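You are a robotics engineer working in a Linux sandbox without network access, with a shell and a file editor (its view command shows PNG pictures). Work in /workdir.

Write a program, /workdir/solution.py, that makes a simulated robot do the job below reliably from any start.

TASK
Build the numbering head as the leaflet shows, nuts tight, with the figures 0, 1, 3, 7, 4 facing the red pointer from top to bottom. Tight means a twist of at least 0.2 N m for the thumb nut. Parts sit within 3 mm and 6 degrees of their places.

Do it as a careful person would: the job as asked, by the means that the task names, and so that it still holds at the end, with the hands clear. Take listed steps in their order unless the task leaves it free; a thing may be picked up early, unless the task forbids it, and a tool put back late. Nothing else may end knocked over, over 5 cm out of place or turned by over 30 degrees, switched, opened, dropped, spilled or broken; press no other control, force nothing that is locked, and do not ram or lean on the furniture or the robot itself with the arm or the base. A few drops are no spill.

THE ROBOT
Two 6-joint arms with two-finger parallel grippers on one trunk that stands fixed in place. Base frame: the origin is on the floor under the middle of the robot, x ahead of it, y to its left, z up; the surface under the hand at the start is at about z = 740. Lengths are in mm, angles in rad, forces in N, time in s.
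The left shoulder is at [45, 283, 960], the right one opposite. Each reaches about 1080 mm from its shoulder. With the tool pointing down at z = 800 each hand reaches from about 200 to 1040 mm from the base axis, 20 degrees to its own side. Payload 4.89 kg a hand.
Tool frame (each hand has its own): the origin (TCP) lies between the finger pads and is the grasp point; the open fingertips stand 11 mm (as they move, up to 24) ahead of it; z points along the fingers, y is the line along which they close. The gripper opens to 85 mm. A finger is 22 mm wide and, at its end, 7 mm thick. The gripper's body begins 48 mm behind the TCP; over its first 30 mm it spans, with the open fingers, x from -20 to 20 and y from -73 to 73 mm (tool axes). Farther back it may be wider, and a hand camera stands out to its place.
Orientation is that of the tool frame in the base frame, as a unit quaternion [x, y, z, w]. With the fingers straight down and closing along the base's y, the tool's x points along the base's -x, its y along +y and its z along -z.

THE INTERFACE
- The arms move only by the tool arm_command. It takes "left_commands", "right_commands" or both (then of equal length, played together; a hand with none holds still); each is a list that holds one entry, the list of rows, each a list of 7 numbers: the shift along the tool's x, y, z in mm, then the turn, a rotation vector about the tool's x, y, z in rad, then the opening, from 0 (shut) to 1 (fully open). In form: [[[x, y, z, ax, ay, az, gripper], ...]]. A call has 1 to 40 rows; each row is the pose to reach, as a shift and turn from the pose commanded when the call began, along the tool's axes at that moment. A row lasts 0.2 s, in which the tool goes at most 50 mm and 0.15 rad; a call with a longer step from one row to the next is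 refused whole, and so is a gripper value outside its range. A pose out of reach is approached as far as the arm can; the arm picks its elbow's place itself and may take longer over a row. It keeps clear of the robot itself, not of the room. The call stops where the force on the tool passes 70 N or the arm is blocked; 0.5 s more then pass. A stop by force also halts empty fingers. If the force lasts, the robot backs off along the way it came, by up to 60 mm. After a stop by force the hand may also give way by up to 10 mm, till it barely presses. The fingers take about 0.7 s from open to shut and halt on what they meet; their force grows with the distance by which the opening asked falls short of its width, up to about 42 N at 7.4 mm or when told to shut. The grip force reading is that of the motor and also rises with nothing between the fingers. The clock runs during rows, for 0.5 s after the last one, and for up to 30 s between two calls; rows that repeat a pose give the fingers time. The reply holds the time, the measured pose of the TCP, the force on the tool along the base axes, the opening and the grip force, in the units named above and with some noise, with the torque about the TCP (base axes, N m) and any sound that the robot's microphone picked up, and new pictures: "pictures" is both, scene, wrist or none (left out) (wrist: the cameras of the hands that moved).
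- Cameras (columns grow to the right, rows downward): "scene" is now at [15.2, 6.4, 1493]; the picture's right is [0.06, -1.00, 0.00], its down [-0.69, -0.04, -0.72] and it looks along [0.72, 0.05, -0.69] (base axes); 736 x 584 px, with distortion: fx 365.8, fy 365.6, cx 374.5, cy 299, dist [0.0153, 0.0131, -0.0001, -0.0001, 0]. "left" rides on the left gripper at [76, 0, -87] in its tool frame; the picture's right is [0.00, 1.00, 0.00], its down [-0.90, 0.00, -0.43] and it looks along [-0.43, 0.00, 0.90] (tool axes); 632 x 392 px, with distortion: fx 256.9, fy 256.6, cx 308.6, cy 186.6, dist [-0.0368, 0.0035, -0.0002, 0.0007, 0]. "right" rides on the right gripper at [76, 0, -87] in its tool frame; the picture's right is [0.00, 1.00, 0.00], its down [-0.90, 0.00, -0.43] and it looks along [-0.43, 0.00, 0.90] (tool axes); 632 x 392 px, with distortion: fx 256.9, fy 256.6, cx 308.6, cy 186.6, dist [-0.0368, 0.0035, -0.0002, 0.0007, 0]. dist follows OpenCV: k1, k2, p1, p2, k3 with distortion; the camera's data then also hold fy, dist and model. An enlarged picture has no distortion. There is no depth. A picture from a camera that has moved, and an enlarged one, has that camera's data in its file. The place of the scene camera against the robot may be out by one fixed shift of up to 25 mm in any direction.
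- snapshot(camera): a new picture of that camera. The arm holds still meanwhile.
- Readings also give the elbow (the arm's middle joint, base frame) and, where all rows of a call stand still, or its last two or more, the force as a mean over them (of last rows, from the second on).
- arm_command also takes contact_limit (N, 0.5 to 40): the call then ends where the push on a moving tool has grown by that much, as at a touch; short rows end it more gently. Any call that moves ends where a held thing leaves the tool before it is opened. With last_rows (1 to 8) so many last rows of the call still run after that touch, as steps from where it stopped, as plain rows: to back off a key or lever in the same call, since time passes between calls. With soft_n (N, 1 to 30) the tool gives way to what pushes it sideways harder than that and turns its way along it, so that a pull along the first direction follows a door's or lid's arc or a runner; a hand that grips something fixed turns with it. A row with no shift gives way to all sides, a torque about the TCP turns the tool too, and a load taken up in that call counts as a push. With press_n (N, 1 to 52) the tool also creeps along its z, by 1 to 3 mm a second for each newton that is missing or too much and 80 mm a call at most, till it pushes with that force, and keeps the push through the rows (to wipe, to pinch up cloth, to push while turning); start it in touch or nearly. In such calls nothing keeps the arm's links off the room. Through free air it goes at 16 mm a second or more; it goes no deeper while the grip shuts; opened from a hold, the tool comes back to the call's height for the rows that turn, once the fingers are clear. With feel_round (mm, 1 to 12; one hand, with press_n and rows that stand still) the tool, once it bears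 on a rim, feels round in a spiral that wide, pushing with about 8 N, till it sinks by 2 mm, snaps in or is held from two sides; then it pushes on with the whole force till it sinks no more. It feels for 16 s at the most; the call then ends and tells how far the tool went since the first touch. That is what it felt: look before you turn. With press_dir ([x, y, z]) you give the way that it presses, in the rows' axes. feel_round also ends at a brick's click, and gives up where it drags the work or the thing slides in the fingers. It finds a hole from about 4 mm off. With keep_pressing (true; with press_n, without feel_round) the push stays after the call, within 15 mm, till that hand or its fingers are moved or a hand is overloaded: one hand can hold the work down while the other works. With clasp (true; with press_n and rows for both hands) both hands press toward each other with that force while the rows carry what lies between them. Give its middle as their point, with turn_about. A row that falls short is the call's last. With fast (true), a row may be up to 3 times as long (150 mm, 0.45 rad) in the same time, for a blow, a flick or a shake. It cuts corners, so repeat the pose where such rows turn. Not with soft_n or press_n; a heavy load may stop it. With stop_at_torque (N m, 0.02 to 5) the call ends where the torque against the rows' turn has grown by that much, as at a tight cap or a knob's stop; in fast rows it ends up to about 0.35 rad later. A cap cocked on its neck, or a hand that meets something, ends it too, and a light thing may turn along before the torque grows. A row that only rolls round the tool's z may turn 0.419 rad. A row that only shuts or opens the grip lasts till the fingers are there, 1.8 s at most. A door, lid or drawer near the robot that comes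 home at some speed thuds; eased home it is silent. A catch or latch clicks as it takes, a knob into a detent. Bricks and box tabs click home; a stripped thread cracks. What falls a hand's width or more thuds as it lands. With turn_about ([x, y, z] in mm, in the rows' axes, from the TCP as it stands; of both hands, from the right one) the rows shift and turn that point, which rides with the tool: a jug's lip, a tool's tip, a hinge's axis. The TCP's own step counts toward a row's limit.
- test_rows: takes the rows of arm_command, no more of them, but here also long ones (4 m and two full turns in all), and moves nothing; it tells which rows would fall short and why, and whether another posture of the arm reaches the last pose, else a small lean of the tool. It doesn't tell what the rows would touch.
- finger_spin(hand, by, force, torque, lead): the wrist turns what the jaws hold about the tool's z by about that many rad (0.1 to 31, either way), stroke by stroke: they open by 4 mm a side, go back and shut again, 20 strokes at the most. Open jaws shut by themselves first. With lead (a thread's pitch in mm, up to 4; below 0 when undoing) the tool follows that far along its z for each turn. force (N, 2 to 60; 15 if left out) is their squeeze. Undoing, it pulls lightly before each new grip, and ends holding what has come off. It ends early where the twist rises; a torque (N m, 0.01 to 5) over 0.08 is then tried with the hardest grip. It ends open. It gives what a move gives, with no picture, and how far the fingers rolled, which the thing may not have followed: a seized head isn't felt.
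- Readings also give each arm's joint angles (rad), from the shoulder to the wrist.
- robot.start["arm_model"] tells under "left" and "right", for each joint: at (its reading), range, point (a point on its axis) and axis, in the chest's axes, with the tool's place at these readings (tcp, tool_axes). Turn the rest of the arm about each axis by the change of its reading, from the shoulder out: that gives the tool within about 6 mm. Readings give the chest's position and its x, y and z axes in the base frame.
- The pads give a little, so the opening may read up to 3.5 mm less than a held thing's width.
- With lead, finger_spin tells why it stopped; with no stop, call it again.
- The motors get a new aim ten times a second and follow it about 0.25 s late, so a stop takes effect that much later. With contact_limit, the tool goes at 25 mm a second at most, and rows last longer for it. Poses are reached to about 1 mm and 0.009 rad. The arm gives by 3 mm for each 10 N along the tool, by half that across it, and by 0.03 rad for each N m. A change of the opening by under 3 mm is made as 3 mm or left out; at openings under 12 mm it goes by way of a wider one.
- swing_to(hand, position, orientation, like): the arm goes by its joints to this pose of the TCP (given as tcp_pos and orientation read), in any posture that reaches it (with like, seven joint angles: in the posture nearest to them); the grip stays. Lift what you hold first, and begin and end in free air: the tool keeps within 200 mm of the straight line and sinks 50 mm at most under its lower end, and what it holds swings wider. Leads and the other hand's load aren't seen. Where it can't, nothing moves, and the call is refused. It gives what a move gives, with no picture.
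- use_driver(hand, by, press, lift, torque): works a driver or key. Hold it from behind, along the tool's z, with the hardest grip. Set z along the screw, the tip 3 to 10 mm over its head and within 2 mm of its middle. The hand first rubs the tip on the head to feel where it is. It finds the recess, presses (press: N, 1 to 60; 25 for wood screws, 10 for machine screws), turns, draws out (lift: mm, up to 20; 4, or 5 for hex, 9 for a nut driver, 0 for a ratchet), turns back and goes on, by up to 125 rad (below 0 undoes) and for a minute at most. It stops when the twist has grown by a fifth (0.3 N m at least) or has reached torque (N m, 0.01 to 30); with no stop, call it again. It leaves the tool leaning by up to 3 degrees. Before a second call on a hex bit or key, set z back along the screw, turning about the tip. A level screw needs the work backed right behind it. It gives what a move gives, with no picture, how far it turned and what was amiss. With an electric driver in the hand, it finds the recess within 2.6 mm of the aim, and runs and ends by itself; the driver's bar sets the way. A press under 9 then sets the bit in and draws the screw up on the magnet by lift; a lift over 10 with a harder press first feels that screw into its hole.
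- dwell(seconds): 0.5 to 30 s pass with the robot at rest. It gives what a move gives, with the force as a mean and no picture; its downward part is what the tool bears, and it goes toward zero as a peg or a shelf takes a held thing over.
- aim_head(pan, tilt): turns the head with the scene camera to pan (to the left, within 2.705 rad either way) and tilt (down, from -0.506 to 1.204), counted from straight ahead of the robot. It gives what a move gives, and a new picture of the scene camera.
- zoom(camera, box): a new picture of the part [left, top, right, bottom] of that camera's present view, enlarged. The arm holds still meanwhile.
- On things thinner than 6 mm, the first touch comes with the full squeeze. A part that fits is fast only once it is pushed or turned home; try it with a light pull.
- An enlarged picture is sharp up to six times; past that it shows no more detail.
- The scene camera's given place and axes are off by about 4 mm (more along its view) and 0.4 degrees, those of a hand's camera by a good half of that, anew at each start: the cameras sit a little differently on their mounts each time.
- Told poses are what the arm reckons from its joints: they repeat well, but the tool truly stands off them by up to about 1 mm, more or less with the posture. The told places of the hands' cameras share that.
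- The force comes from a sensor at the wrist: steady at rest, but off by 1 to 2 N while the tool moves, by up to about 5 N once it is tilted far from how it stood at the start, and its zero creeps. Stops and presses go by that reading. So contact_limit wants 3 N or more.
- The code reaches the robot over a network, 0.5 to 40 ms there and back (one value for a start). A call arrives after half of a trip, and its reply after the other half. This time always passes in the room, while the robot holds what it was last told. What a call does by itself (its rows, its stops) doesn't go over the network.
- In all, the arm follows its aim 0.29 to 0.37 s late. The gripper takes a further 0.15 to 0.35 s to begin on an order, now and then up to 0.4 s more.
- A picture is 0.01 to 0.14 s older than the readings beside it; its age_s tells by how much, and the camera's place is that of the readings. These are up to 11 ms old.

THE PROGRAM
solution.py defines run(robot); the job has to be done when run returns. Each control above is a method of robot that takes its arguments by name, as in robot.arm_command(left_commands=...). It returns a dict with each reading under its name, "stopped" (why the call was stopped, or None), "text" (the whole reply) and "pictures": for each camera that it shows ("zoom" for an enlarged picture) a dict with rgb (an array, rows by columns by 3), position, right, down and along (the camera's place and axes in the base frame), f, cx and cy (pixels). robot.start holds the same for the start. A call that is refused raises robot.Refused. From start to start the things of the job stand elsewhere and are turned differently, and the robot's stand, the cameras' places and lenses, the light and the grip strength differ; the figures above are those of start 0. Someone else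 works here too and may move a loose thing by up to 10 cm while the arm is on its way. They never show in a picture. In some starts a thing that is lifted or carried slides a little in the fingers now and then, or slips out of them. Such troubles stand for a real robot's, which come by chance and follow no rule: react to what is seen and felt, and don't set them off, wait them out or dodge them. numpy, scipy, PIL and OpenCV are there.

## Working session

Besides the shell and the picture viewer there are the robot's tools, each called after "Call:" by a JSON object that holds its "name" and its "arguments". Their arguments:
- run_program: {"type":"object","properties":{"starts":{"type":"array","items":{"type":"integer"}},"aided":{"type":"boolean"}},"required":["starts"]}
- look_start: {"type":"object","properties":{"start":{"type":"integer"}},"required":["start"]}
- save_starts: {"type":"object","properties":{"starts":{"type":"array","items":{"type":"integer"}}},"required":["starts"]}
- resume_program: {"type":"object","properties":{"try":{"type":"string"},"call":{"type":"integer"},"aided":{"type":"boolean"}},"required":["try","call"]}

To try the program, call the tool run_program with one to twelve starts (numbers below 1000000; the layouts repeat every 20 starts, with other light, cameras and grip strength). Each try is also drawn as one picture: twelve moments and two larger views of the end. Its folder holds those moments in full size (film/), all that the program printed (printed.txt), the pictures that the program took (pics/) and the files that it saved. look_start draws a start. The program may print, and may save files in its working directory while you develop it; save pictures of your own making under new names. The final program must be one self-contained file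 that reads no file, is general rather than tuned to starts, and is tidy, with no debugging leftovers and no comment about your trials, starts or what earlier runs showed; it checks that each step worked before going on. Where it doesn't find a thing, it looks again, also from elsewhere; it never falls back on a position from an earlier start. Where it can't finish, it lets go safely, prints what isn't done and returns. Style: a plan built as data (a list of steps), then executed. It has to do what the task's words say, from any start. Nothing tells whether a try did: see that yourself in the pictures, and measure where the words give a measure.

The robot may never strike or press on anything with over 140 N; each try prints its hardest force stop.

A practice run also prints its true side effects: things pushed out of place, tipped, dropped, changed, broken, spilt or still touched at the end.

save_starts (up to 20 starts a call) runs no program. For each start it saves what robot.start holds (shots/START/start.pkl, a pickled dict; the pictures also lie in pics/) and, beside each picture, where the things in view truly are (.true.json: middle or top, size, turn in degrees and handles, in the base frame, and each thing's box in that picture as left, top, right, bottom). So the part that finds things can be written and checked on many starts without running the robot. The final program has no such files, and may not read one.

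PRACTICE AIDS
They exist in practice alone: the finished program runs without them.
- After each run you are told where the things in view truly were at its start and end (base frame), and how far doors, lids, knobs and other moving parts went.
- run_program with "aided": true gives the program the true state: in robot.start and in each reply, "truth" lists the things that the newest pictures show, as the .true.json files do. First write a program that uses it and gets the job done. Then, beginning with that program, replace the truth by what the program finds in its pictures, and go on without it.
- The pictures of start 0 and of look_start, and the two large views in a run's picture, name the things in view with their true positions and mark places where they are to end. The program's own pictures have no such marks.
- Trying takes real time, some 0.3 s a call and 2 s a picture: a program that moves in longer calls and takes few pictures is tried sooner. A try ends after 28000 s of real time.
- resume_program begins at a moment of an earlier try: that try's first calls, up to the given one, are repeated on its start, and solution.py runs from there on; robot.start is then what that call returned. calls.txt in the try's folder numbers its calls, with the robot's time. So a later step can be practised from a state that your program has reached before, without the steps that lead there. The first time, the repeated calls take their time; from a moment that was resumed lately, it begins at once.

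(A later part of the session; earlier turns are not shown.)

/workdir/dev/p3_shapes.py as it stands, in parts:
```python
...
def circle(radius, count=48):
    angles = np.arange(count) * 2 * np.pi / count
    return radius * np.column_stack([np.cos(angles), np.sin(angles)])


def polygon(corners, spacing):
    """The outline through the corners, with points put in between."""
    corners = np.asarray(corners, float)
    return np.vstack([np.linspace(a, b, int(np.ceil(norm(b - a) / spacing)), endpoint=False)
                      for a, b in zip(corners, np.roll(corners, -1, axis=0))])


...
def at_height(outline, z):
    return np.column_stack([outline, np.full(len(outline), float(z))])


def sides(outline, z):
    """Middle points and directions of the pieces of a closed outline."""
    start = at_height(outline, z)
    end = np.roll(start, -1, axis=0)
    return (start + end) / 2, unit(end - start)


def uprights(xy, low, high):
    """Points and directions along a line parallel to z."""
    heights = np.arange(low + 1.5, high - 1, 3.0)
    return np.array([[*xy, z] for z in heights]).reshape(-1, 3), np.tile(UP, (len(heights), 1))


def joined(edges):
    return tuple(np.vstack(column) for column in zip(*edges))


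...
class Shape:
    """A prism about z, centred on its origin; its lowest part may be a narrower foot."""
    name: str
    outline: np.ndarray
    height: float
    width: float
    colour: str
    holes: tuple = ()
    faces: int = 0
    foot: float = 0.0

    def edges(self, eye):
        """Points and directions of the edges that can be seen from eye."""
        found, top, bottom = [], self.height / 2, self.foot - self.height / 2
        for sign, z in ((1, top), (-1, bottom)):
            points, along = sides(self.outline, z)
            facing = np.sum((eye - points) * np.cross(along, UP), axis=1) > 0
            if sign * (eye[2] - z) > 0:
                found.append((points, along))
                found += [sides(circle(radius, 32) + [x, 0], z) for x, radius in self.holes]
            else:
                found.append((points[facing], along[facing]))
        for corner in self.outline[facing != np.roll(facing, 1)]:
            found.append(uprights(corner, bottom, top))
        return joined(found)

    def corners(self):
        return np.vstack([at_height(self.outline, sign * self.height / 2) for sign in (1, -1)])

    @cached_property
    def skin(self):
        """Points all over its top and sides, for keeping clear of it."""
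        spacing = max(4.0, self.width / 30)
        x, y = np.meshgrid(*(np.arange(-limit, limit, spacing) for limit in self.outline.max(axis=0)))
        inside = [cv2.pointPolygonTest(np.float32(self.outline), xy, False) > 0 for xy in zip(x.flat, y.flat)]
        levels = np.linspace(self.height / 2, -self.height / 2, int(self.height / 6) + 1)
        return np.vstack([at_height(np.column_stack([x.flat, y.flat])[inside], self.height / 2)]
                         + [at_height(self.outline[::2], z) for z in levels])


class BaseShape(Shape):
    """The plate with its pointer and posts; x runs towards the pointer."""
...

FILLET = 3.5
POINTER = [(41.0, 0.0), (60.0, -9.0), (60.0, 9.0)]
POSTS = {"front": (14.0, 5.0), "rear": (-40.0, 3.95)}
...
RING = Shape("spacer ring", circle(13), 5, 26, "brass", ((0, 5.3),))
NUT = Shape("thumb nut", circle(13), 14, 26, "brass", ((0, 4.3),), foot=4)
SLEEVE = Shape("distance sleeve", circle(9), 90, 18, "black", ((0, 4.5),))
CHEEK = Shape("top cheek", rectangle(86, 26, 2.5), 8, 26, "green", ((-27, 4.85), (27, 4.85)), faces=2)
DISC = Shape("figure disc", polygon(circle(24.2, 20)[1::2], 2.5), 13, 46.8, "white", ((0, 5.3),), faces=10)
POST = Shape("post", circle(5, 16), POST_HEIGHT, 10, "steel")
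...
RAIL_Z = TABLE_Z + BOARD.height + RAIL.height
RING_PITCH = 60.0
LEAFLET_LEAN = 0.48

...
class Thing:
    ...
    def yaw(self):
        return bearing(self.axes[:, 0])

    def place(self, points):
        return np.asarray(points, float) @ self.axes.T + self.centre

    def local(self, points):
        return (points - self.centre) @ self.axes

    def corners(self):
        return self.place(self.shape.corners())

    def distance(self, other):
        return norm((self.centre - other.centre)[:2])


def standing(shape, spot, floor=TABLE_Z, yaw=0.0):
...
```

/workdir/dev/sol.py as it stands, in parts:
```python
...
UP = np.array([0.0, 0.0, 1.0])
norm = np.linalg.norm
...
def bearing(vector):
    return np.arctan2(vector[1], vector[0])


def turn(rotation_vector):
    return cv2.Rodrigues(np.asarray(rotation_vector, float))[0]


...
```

View /tmp/a.png

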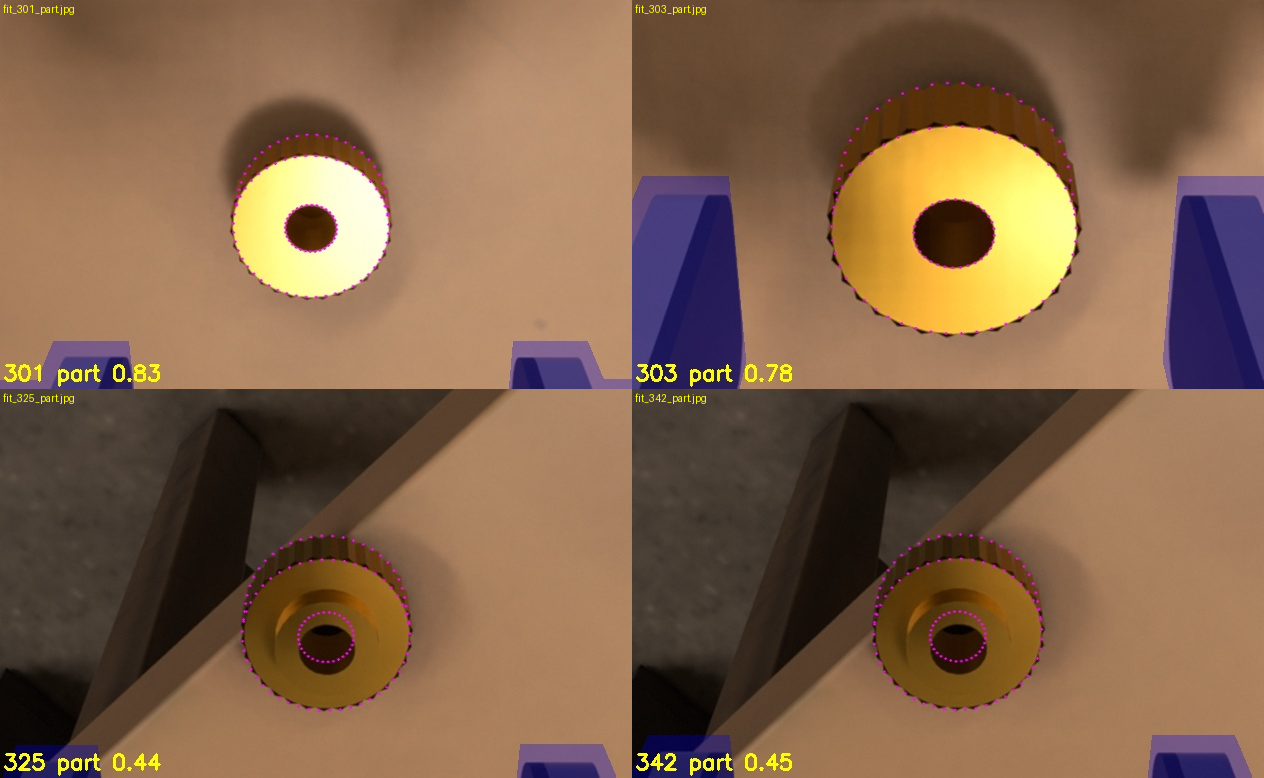

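```bash
cd /workdir; grep -E "STEP|grasp|held|seat|lowered|over|felt|grip" runs/011_start0/log.txt | head -150 | cut -c1-190 | awk '!/grasp/ || (NR%3==0)'
```

```text
0 t0 STEP find the base and the parts
27 t52 STEP bring the base within reach
27 t52 STEP put on the ring under figure 4
32 t70 grasp right [ 819.24 -249.44  781.33   -1.      0.  ] 44 True
34 t75 grip [0.16 0.34 0.17] 24.10 [0.1, -0.1, 1.4]
38 t78 held ring[-0.14  0.1  23.01] y119.9 a[ 0.  -0.1] 0.60 ring[-0.18  0.   22.91] y119.9 a[-0.1 -0.1]
40 t81 over [ -0.1    0.17 117.49]
41 t84 lowered 835.39 [ 0.3   0.47 77.39] [0.3, 0.2, 0.1]
45 t86 seat ring[ 734.54 -122.34  760.56] y-171.3 a[-0.2  0.6] 0.70 ring[ 734.32 -122.34  760.5 ] y-172.1 a[0. 0.]
45 t86 STEP put on the disc with figure 4
50 t95 grasp right [658.48 209.94 763.14  -0.72   0.  ] 64.80 True
52 t98 grip [0.02 0.56 0.16] 46.80 [0.1, 0.6, 0.5]
56 t104 held disc[-0.45  0.1  16.56] y162.2 a[ 0.5 -0.2] 0.82 disc[-0.4   0.   16.72] y162.2 a[ 0.2 -0.2]
58 t107 over [  0.27  -0.48 112.24]
59 t110 lowered 829.24 [-0.33 -0.48 66.24] [0.4, 0.0, -0.1]
63 t112 seat disc[ 734.87 -121.79  769.95] y48.5 a[-0.1 -0. ] 0.72 disc[ 734.58 -121.98  769.5 ] y43.7 a[0. 0.]
68 t127 grip [ 0.34 -0.38  0.24] 46.80 [-2.1, -2.0, -1.8]
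73 t131 seat disc[ 734.62 -121.24  769.81] y43.1 a[-0.1 -0.1] 0.76 disc[ 734.55 -121.73  769.5 ] y43.7 a[0. 0.]
73 t131 STEP put on the ring under figure 7
73 t131 grasp right [ 877.86 -245.87  781.33    1.1     0.  ] 44 True
80 t147 grip [ 0.61 -0.2   0.47] 24.10 [0.8, 0.4, 3.9]
84 t151 held ring[ 0.22  0.08 23.57] y-120.2 a[-0.3 -0.1] 0.64 ring[ 0.09  0.   23.21] y-120.2 a[ 0.  -0.3]
86 t154 over [-0.26  0.17 99.23]
87 t157 lowered 830.03 [-0.06  0.17 54.03] [0.2, 0.0, 0.6]
91 t160 seat ring[ 734.66 -121.32  778.42] y-171.8 a[-0.3 -0.3] 0.60 ring[ 734.62 -121.78  778.5 ] y-172.3 a[0. 0.]
91 t160 STEP put on the disc with figure 7
91 t160 grasp left [663.77 303.74 763.14  -0.49   0.  ] 64.80 True
99 t176 grip [-0.5   0.14  0.46] 46.80 [-0.1, 0.2, 0.6]
104 t184 held disc[-0.39  0.21 16.55] y54.1 a[ 0.1 -0.5] 0.90 disc[-0.51  0.   16.56] y54.1 a[ 0.  -0.5]
106 t187 over [-0.17  0.18 93.55]
107 t189 lowered 830.15 [ 0.03  0.08 49.15] [-0.2, 0.3, -0.1]
111 t192 seat disc[ 733.78 -121.44  788.24] y-61.5 a[ 0.1 -0. ] 0.75 disc[ 733.94 -121.6   787.5 ] y-63.9 a[0. 0.]
111 t192 STEP put on the ring under figure 3
111 t192 grasp right [ 937.92 -242.79  781.33   -1.      0.  ] 44 True
120 t216 grip [-0.14 -0.25  0.07] 24.40 [0.0, 0.3, 1.7]
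124 t220 held ring[ 0.05  0.1  23.29] y120.2 a[0.6 0.2] 0.60 ring[ 0.05  0.   22.8 ] y120.2 a[0.2 0.1]
126 t223 over [ 0.67 -0.14 80.71]
127 t225 lowered 835.71 [ 0.27 -0.04 41.71] [0.5, -0.6, 0.7]
131 t228 seat ring[ 734.43 -122.17  796.2 ] y-172.0 a[-0.3  0.4] 0.68 ring[ 734.61 -122.2   796.5 ] y-172.1 a[0. 0.]
131 t228 STEP put on the disc with figure 3
131 t228 grasp left [706.5  499.36 763.14   0.06   0.  ] 64.80 True
139 t244 grip [ 0.04 -0.04 -0.14] 46.80 [-0.1, 0.6, 1.4]
144 t253 held disc[-0.25  0.21 16.47] y54.1 a[0.2 0. ] 0.73 disc[ 0.    0.   16.09] y54.0 a[0.1 0.1]
146 t256 over [ 0.51 -0.31 76.13]
147 t258 lowered 832.13 [ 0.61 -0.41 33.13] [-1.0, 0.5, -0.2]
151 t261 seat disc[ 734.46 -121.14  806.02] y80.9 a[-0.  0.] 0.71 disc[ 734.49 -121.62  805.5 ] y80.1 a[0. 0.]
151 t261 STEP put on the ring under figure 1
151 t261 grasp right [ 997.05 -239.95  775.53    0.05    0.3 ] 44 True
161 t283 grip [ 0.51 -0.31 -0.33] 26.00 [-0.5, -0.8, -0.3]
165 t289 held ring[ 4.62  0.09 16.23] y179.9 a[-17.1   0.3] 0.78 ring[ 4.55  0.   16.1 ] y180.0 a[-17.3   0.1]
167 t292 over [ 0.78 -0.55 62.53]
168 t294 lowered 836.53 [ 0.28 -0.15 24.53] [-1.1, -0.9, -0.6]
172 t297 seat ring[ 734.45 -121.6   814.13] y-171.6 a[-0.4 -0.1] 0.71 ring[ 734.76 -121.98  814.5 ] y-172.3 a[0. 0.]
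172 t297 STEP put on the disc with figure 1
172 t297 grasp right [720.2   33.29 763.14   0.29   0.  ] 64.80 True
179 t308 grip [-0.16 -0.68  0.46] 46.80 [-0.1, 0.1, 0.2]
183 t312 held disc[-0.17  0.1  17.09] y-17.8 a[ 0.5 -0.1] 0.74 disc[-0.37  0.   17.09] y-17.8 a[ 0.1 -0.1]
185 t315 over [ 0.12 -0.46 57.61]
186 t318 lowered 830.71 [ 0.02 -0.26 13.71] [3.1, -0.4, -0.1]
190 t320 seat disc[ 734.5  -121.82  823.63] y152.6 a[-0.3  0.3] 0.74 disc[ 734.6  -122.02  823.5 ] y151.8 a[0. 0.]
190 t320 STEP put on the ring under figure 0
190 t320 grasp right [1052.46 -237.24  775.43    0.05    0.6 ] 44 True
197 t335 grip [ 0.05 -0.59  1.17] 26.00 [-1.9, -1.8, -1.3]
201 t340 held ring[ 5.46  0.13 18.29] y179.9 a[-32.1  -0.2] 0.84 ring[ 5.47  0.   18.29] y179.9 a[-32.3  -0.1]
203 t343 over [-0.02 -0.03 44.9 ]
204 t345 lowered 845.00 [-0.12 -0.23 15.  ] [-1.5, -1.1, -1.8]
205 t351 stopped arm_command stopped in row 1 (right hand): it sank and bears again, or is held fro
205 t351 felt [-1.02 -0.33  5.1 ] stopped in row 1 (right hand): it sank and bears again, or is held from two sides; the commanded pose is now the measured one
210 t355 seat ring[ 734.94 -121.69  832.49] y-172.4 a[-0.3 -0.1] 0.70 ring[ 734.83 -121.98  832.5 ] y-172.3 a[0. 0.]
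210 t355 STEP put on the disc with figure 0
214 t366 grasp left [771.43 165.41 763.14   0.01   0.  ] 64.80 True
218 t371 grip [0.15 0.31 0.16] 46.80 [-0.8, 0.5, 0.5]
223 t380 held disc[ 0.12  0.21 16.54] y-162.0 a[-0.2 -0.2] 0.90 disc[ 0.19  0.   16.45] y-162.1 a[-0.1 -0.1]
225 t382 over [-0.23  0.61 39.46]
226 t385 lowered 835.96 [-0.03  0.11  0.96] [-0.4, 0.0, 0.2]
230 t387 seat disc[ 733.79 -121.22  842.11] y-171.6 a[ 0.1 -0.1] 0.81 disc[ 734.03 -121.44  841.5 ] y-172.0 a[0. 0.]
230 t387 STEP put on the sleeve
233 t392 grasp left [862.32 -26.64 827.54  -2.85  -0.15] 36 True
237 t398 grip [-0.44 -0.22  0.02] 16.80 [-0.5, 0.6, 0.1]
241 t402 held sleeve[-4.28  0.13 33.39] y15.7 a[8.7 0.3] 0.63 sleeve[-3.92  0.   33.72] y15.7 a[8.4 0.2]
243 t405 over [  0.65  -0.21 117.55]
244 t407 lowered 845.45 [ 0.45 -0.11 87.45] [-0.7, 0.8, 0.7]
245 t417 felt [-0.65 -0.21  7.15] None
250 t421 seat sleeve[ 786.98 -114.49  802.64] y-172.8 a[0.1 0. ] 0.56 sleeve[ 787.5  -114.12  803.  ] y-172.0 a[0. 0.]
250 t421 STEP put on the top cheek
250 t421 grasp left [639.76 106.22 765.33  -2.01   0.  ] 44 True
257 t432 grip [0.04 0.44 0.27] 26.00 [-0.9, 0.6, 2.2]
261 t437 held cheek[-0.79  0.16 22.59] y0.0 a[0.8 0.1] 0.59 cheek[-0.61  0.   22.23] y0.1 a[0.5 0.1]
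263 t440 over [ 0.52 -0.36 27.4 ]
264 t442 lowered 847.80 [ 0.62 -0.56 -0.2 ] [-0.4, 0.5, 0.0]
268 t444 seat cheek[ 761.21 -118.75  850.7 ] y-172.1 a[ 0.1 -0. ] 0.59 cheek[ 760.63 -118.01  852.  ] y-172.0 a[0. 0.]
268 t444 STEP put on the rear nut
268 t444 grasp right [ 652.08 -320.83  765.53   -0.26    0.  ] 44 True
277 t464 grip [ 0.18 -0.44 -0.33] 24.10 [0.3, 0.2, 0.7]
281 t469 held nut[ 0.55  0.07 18.5 ] y165.2 a[ 0.2 -0. ] 0.54 nut[ 0.22  0.   18.59] y165.2 a[ 0.2 -0.1]
283 t472 over [-0.05  0.1  12.61]
284 t473 lowered 862.51 [ 0.05 -0.   -0.09] [0.2, 0.6, 0.7]
288 t476 seat nut[ 788.27 -114.75  869.41] y-171.7 a[0.1 0.2] 0.66 nut[ 787.93 -114.74  869.6 ] y-172.2 a[0. 0.]
288 t476 STEP tighten the rear nut
291 t478 seat nut[ 788.42 -114.25  869.32] y-173.3 a[-0.3  0.1] 0.72 nut[ 788.07 -114.31  863.  ] y-172.3 a[0. 0.]
298 t647 seat nut[ 788.26 -114.51  862.09] y-172.1 a[0.1 0.1] 0.75 nut[ 787.95 -114.63  863.  ] y-172.2 a[0. 0.]
298 t647 STEP put on the front nut
298 t647 grasp right [ 700.74 -351.89  765.53    0.53    0.  ] 44 True
305 t661 grip [ 0.48 -0.35 -0.43] 25.50 [0.4, 0.8, 0.5]
307 t664 stopped arm_command stopped in row 10 (right hand): the held thing left the tool; the comm
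317 t682 seat nut[ 734.51 -122.19  871.57] y-171.6 a[-0.  -0.1] 0.09 nut[ 734.64 -121.9   869.6 ] y-172.1 a[0. 0.]
318 t682 seat nut[ 734.92 -122.18  873.87] y-172.3 a[-0.1 -0.1] 0.09 nut[ 734.64 -121.9   869.6 ] y-172.1 a[0. 0.]
321 t686 seat nut[ 734.98 -123.    868.83] y-170.8 a[-0.2 -0.4] 0.10 nut[ 734.88 -122.54  869.6 ] y-172.0 a[0. 0.]
322 t686 seat nut[ 735.03 -122.97  868.88] y-171.7 a[-0.1 -0.4] 0.09 nut[ 734.88 -122.54  869.6 ] y-172.0 a[0. 0.]
322 t686 grasp right [ 598.54 -310.19  765.53   -0.78    0.  ] 44 True
334 t709 seat nut[ 735.08 -121.96  869.63] y-172.4 a[ 0.3 -0. ] 0.10 nut[ 734.63 -121.72  869.6 ] y-172.1 a[0. 0.]
335 t709 seat nut[ 734.84 -121.98  873.99] y-172.4 a[-0.2 -0.1] 0.10 nut[ 734.63 -121.72  869.6 ] y-172.1 a[0. 0.]
338 t714 seat nut[ 734.71 -122.57  869.13] y-172.0 a[-0.3  0. ] 0.08 nut[ 734.6  -122.21  869.6 ] y-172.0 a[0. 0.]
339 t714 seat nut[ 734.68 -122.64  869.06] y-172.6 a[ 0. -0.] 0.08 nut[ 734.6  -122.21  869.6 ] y-172.0 a[0. 0.]
351 t737 seat nut[ 734.81 -121.9   869.23] y-171.9 a[ 0. -0.] 0.09 nut[ 734.46 -121.66  869.6 ] y-172.0 a[0. 0.]
352 t737 seat nut[ 734.85 -121.95  873.75] y-171.5 a[-0.1 -0.3] 0.10 nut[ 734.46 -121.66  869.6 ] y-172.0 a[0. 0.]
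355 t741 seat nut[ 734.96 -122.47  869.05] y-172.1 a[-0.2 -0.5] 0.08 nut[ 734.94 -122.24  869.6 ] y-172.0 a[0. 0.]
356 t741 seat nut[ 734.89 -122.5   869.09] y-172.3 a[-0.2 -0.1] 0.09 nut[ 734.94 -122.24  869.6 ] y-172.0 a[0. 0.]
368 t764 seat nut[ 734.92 -121.95  869.19] y-171.9 a[0.3 0.3] 0.08 nut[ 734.48 -121.93  869.6 ] y-172.1 a[0. 0.]
369 t764 seat nut[ 734.86 -122.22  873.7 ] y-171.9 a[ 0.3 -0.2] 0.10 nut[ 734.48 -121.93  869.6 ] y-172.1 a[0. 0.]
```

```bash
cd /workdir && grep -E "stopped|SOUND|spin" runs/011_start0/log.txt | cut -c1-420; cat dev/tools.py | head -40; ls runs/011_start0/ | grep -v fit_; ls runs/011_start0/pics | wc -l; du -sh runs; df -h . | tail -1
```

```text
204 t345 stopped arm_command stopped in row 3 (right hand): the force on the tool changed by as muc
205 t351 stopped arm_command stopped in row 1 (right hand): it sank and bears again, or is held fro
205 t351 felt [-1.02 -0.33  5.1 ] stopped in row 1 (right hand): it sank and bears again, or is held from two sides; the commanded pose is now the measured one
244 t407 stopped arm_command stopped in row 3 (left hand): the force on the tool changed by as much
284 t473 stopped arm_command stopped in row 2 (right hand): the force on the tool changed by as muc
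293 t543 spin [ 787.9 -114.3  887.7] ['fingers rolled: 16.005', 'strokes: 7']
294 t609 spin [ 787.6 -114.1  884.2] ['fingers rolled: 16.005', 'strokes: 7']
295 t645 stopped finger_spin the twist at the wrist rose to the torque asked for
295 t645 spin [ 788.7 -113.9  883.1] ['fingers rolled: 5.271', 'strokes: 5', 'stopped: the twist at the wrist rose to the torque asked for']
307 t664 stopped arm_command stopped in row 10 (right hand): the held thing left the tool; the comm
import numpy as np, cv2, pickle, json
from PIL import Image, ImageDraw
from scipy.spatial.transform import Rotation as Ro
np.set_printoptions(precision=2,suppress=True,linewidth=200)
def load(path):
    c=json.load(open(path[:-4]+'.json'))
    for k in('position','right','down','along'): c[k]=np.array(c[k])
    c['rgb']=np.array(Image.open(path).convert('RGB')); return c
def proj(c,P):
    d=np.asarray(P,float)-c['position']; z=d@c['along']; x=d@c['right']/z; y=d@c['down']/z
    if c.get('dist') is not None:
        k1,k2,p1,p2,k3=c['dist']; r2=x*x+y*y; g=1+r2*(k1+r2*(k2+r2*k3))
        x,y=x*g+2*p1*x*y+p2*(r2+2*x*x), y*g+p1*(r2+2*y*y)+2*p2*x*y
    return np.stack([c['cx']+c['f']*x,c['cy']+c.get('fy',c['f'])*y],-1)
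def rect(c,ctr,half,res,yaw=0.):
    g=np.arange(-half,half+res/2,res); X,Y=np.meshgrid(g,-g)
    P=np.stack([ctr[0]+X*np.cos(yaw)-Y*np.sin(yaw),ctr[1]+X*np.sin(yaw)+Y*np.cos(yaw),0*X+ctr[2]],-1)
    uv=proj(c,P).astype(np.float32)
    return cv2.remap(c['rgb'],uv[...,0],uv[...,1],cv2.INTER_CUBIC)
def grid(im,half,res,step):
    im=im.copy(); n=im.shape[0]
    for k in range(-int(half//step),int(half//step)+1):
        i=int(round((k*step+half)/res))
        if i<n:
            col=np.array((255,0,0) if k==0 else (0,255,255))
            im[i,::4]=col; im[::4,i]=col
    return im
calls.txt
film
film.png
log.txt
pics
printed.txt
solution.py
342
278M	runs
/dev/vda        252G  1.8G   80G   3% /
```

```bash
cd /workdir && mkdir -p dev/old && cp dev/p[0-9]*.py dev/old/ && python3 - <<'EOF'
import re
def sub(path, old, new, count=1):
    s=open(path).read()
    assert s.count(old)>=1, (path, old[:60])
    open(path,'w').write(s.replace(old,new,count))

p='dev/p3_shapes.py'
sub(p,'''    faces: int = 0
    foot: float = 0.0

    def edges(self, eye):
        """Points and directions of the edges that can be seen from eye."""
        found, top, bottom = [], self.height / 2, self.foot - self.height / 2
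        for sign, z in ((1, top), (-1, bottom)):
            points, along = sides(self.outline, z)
            facing = np.sum((eye - points) * np.cross(along, UP), axis=1) > 0
            if sign * (eye[2] - z) > 0:
                found.append((points, along))
                found += [sides(circle(radius, 32) + [x, 0], z) for x, radius in self.holes]
            else:
                found.append((points[facing], along[facing]))
        for corner in self.outline[facing != np.roll(facing, 1)]:
            found.append(uprights(corner, bottom, top))
        return joined(found)

    def corners(self):
        return np.vstack([at_height(self.outline, sign * self.height / 2) for sign in (1, -1)])

    @cached_property
    def skin(self):
        """Points all over its top and sides, for keeping clear of it."""
        spacing = max(4.0, self.width / 30)
        x, y = np.meshgrid(*(np.arange(-limit, limit, spacing) for limit in self.outline.max(axis=0)))
        inside = [cv2.pointPolygonTest(np.float32(self.outline), xy, False) > 0 for xy in zip(x.flat, y.flat)]
        levels = np.linspace(self.height / 2, -self.height / 2, int(self.height / 6) + 1)
        return np.vstack([at_height(np.column_stack([x.flat, y.flat])[inside], self.height / 2)]
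                         + [at_height(self.outline[::2], z) for z in levels])
''','''    faces: int = 0
    foot: float = 0.0
    one_way_up: bool = False

    def edges(self, eye):
        """Points and directions of the edges that can be seen from eye."""
        found, top, under = [], self.height / 2, self.foot - self.height / 2
        for sign, z in ((1, top), (-1, under)):
            points, along = sides(self.outline, z)
            facing = np.sum((eye - points) * np.cross(along, UP), axis=1) > 0
            seen = facing | (sign * (eye[2] - z) > 0)
            found.append((points[seen], along[seen]))
            if sign * eye[2] > top:
                found += [sides(circle(radius, 32) + [x, 0], sign * top) for x, radius in self.holes]
        if self.foot and eye[2] < under:
            found.append(sides(circle(FOOT_RADIUS, 32), -top))
        for corner in self.outline[facing != np.roll(facing, 1)]:
            found.append(uprights(corner, under, top))
        return joined(found)

    def corners(self):
        return np.vstack([at_height(self.outline, sign * self.height / 2) for sign in (1, -1)])

    @cached_property
    def skin(self):
        """Points all over its top and sides, for keeping clear of it."""
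        spacing = max(4.0, self.width / 30)
        x, y = np.meshgrid(*(np.arange(-limit, limit, spacing) for limit in self.outline.max(axis=0)))
        inside = [cv2.pointPolygonTest(np.float32(self.outline), xy, False) > 0 for xy in zip(x.flat, y.flat)]
        levels = np.linspace(self.height / 2, -self.height / 2, int(self.height / 6) + 1)
        return np.vstack([at_height(np.column_stack([x.flat, y.flat])[inside], self.height / 2)]
                         + [at_height(self.outline[::2], z) for z in levels])
''')
sub(p,'FILLET = 3.5\n','FILLET, FOOT_RADIUS = 3.5, 8.0\n')
sub(p,'((0, 4.3),), foot=4)','((0, 4.3),), foot=4, one_way_up=True)')
sub(p,'''DISC = Shape("figure disc", polygon(circle(24.2, 20)[1::2], 2.5), 13, 46.8, "white", ((0, 5.3),), faces=10)''',
'''DISC = Shape("figure disc", polygon(circle(24.2, 20)[1::2], 2.5), 13, 46.8, "white", ((0, 5.3),), faces=10,
             one_way_up=True)''')
sub(p,'RING_PITCH = 60.0\n','')
sub(p,'''        return bearing(self.axes[:, 0])

''','''        return bearing(self.axes[:, 0])

    @property
    def lean(self):
        return np.arccos(np.clip(self.axes[2, 2], -1, 1))

    @property
    def bottom(self):
        return self.corners()[:, 2].min()

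    @property
    def top(self):
        return self.corners()[:, 2].max()

''')
s=open(p).read()
s=s.rstrip('\n')+'''


def lying(shape, spot, floor, axes):
    thing = Thing(shape, np.array([spot[0], spot[1], 0.0]), axes)
    return Thing(shape, thing.centre + (floor - thing.bottom) * UP, axes)


@lru_cache
def ways_to_lie(shape):
    """Orientations, a few mm of outline apart, in which a fallen part may have come to rest."""
    step = min(0.35, 7 / norm(shape.corners(), axis=1).max())
    found = []
    for lean in np.linspace(0, np.pi, 2 * int(np.pi / 2 / step) + 1):
        if shape.one_way_up or lean < 1.6:
            count = int(2 * np.pi * (1 if shape.faces == 2 else np.sin(lean)) / step) + 1
            yaws = np.arange(count) * 2 * np.pi / count if count > 1 or not shape.faces else (0, 0.21, 0.42)
            found += [turn(yaw * UP) @ turn([0, lean, 0]) for yaw in yaws]
    if shape is CHEEK:
        found = [axes for axes in found if axes[2, 2] > 0.7]
        found += [turn(yaw * UP) @ turn([roll, 0, 0]) for roll in (0.4, 0.8) for yaw in np.arange(0, 2 * np.pi, step)]
    return found


def levelled(thing):
    """The thing with its better side up if it has none of its own, and quite flat if it nearly is."""
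    axes = thing.axes if thing.shape.one_way_up or thing.axes[2, 2] > 0 else thing.axes * [1, -1, -1]
    if abs(axes[2, 2]) > np.cos(0.07):
        axes = turn(bearing(axes[:, 0]) * UP) * ([1, 1, 1] if axes[2, 2] > 0 else [1, -1, -1])
    return Thing(thing.shape, thing.centre, axes)


'''
open(p,'w').write(s)
EOF
grep -n "bottom(" dev/p*.py | wc -l
```

```text
5
```

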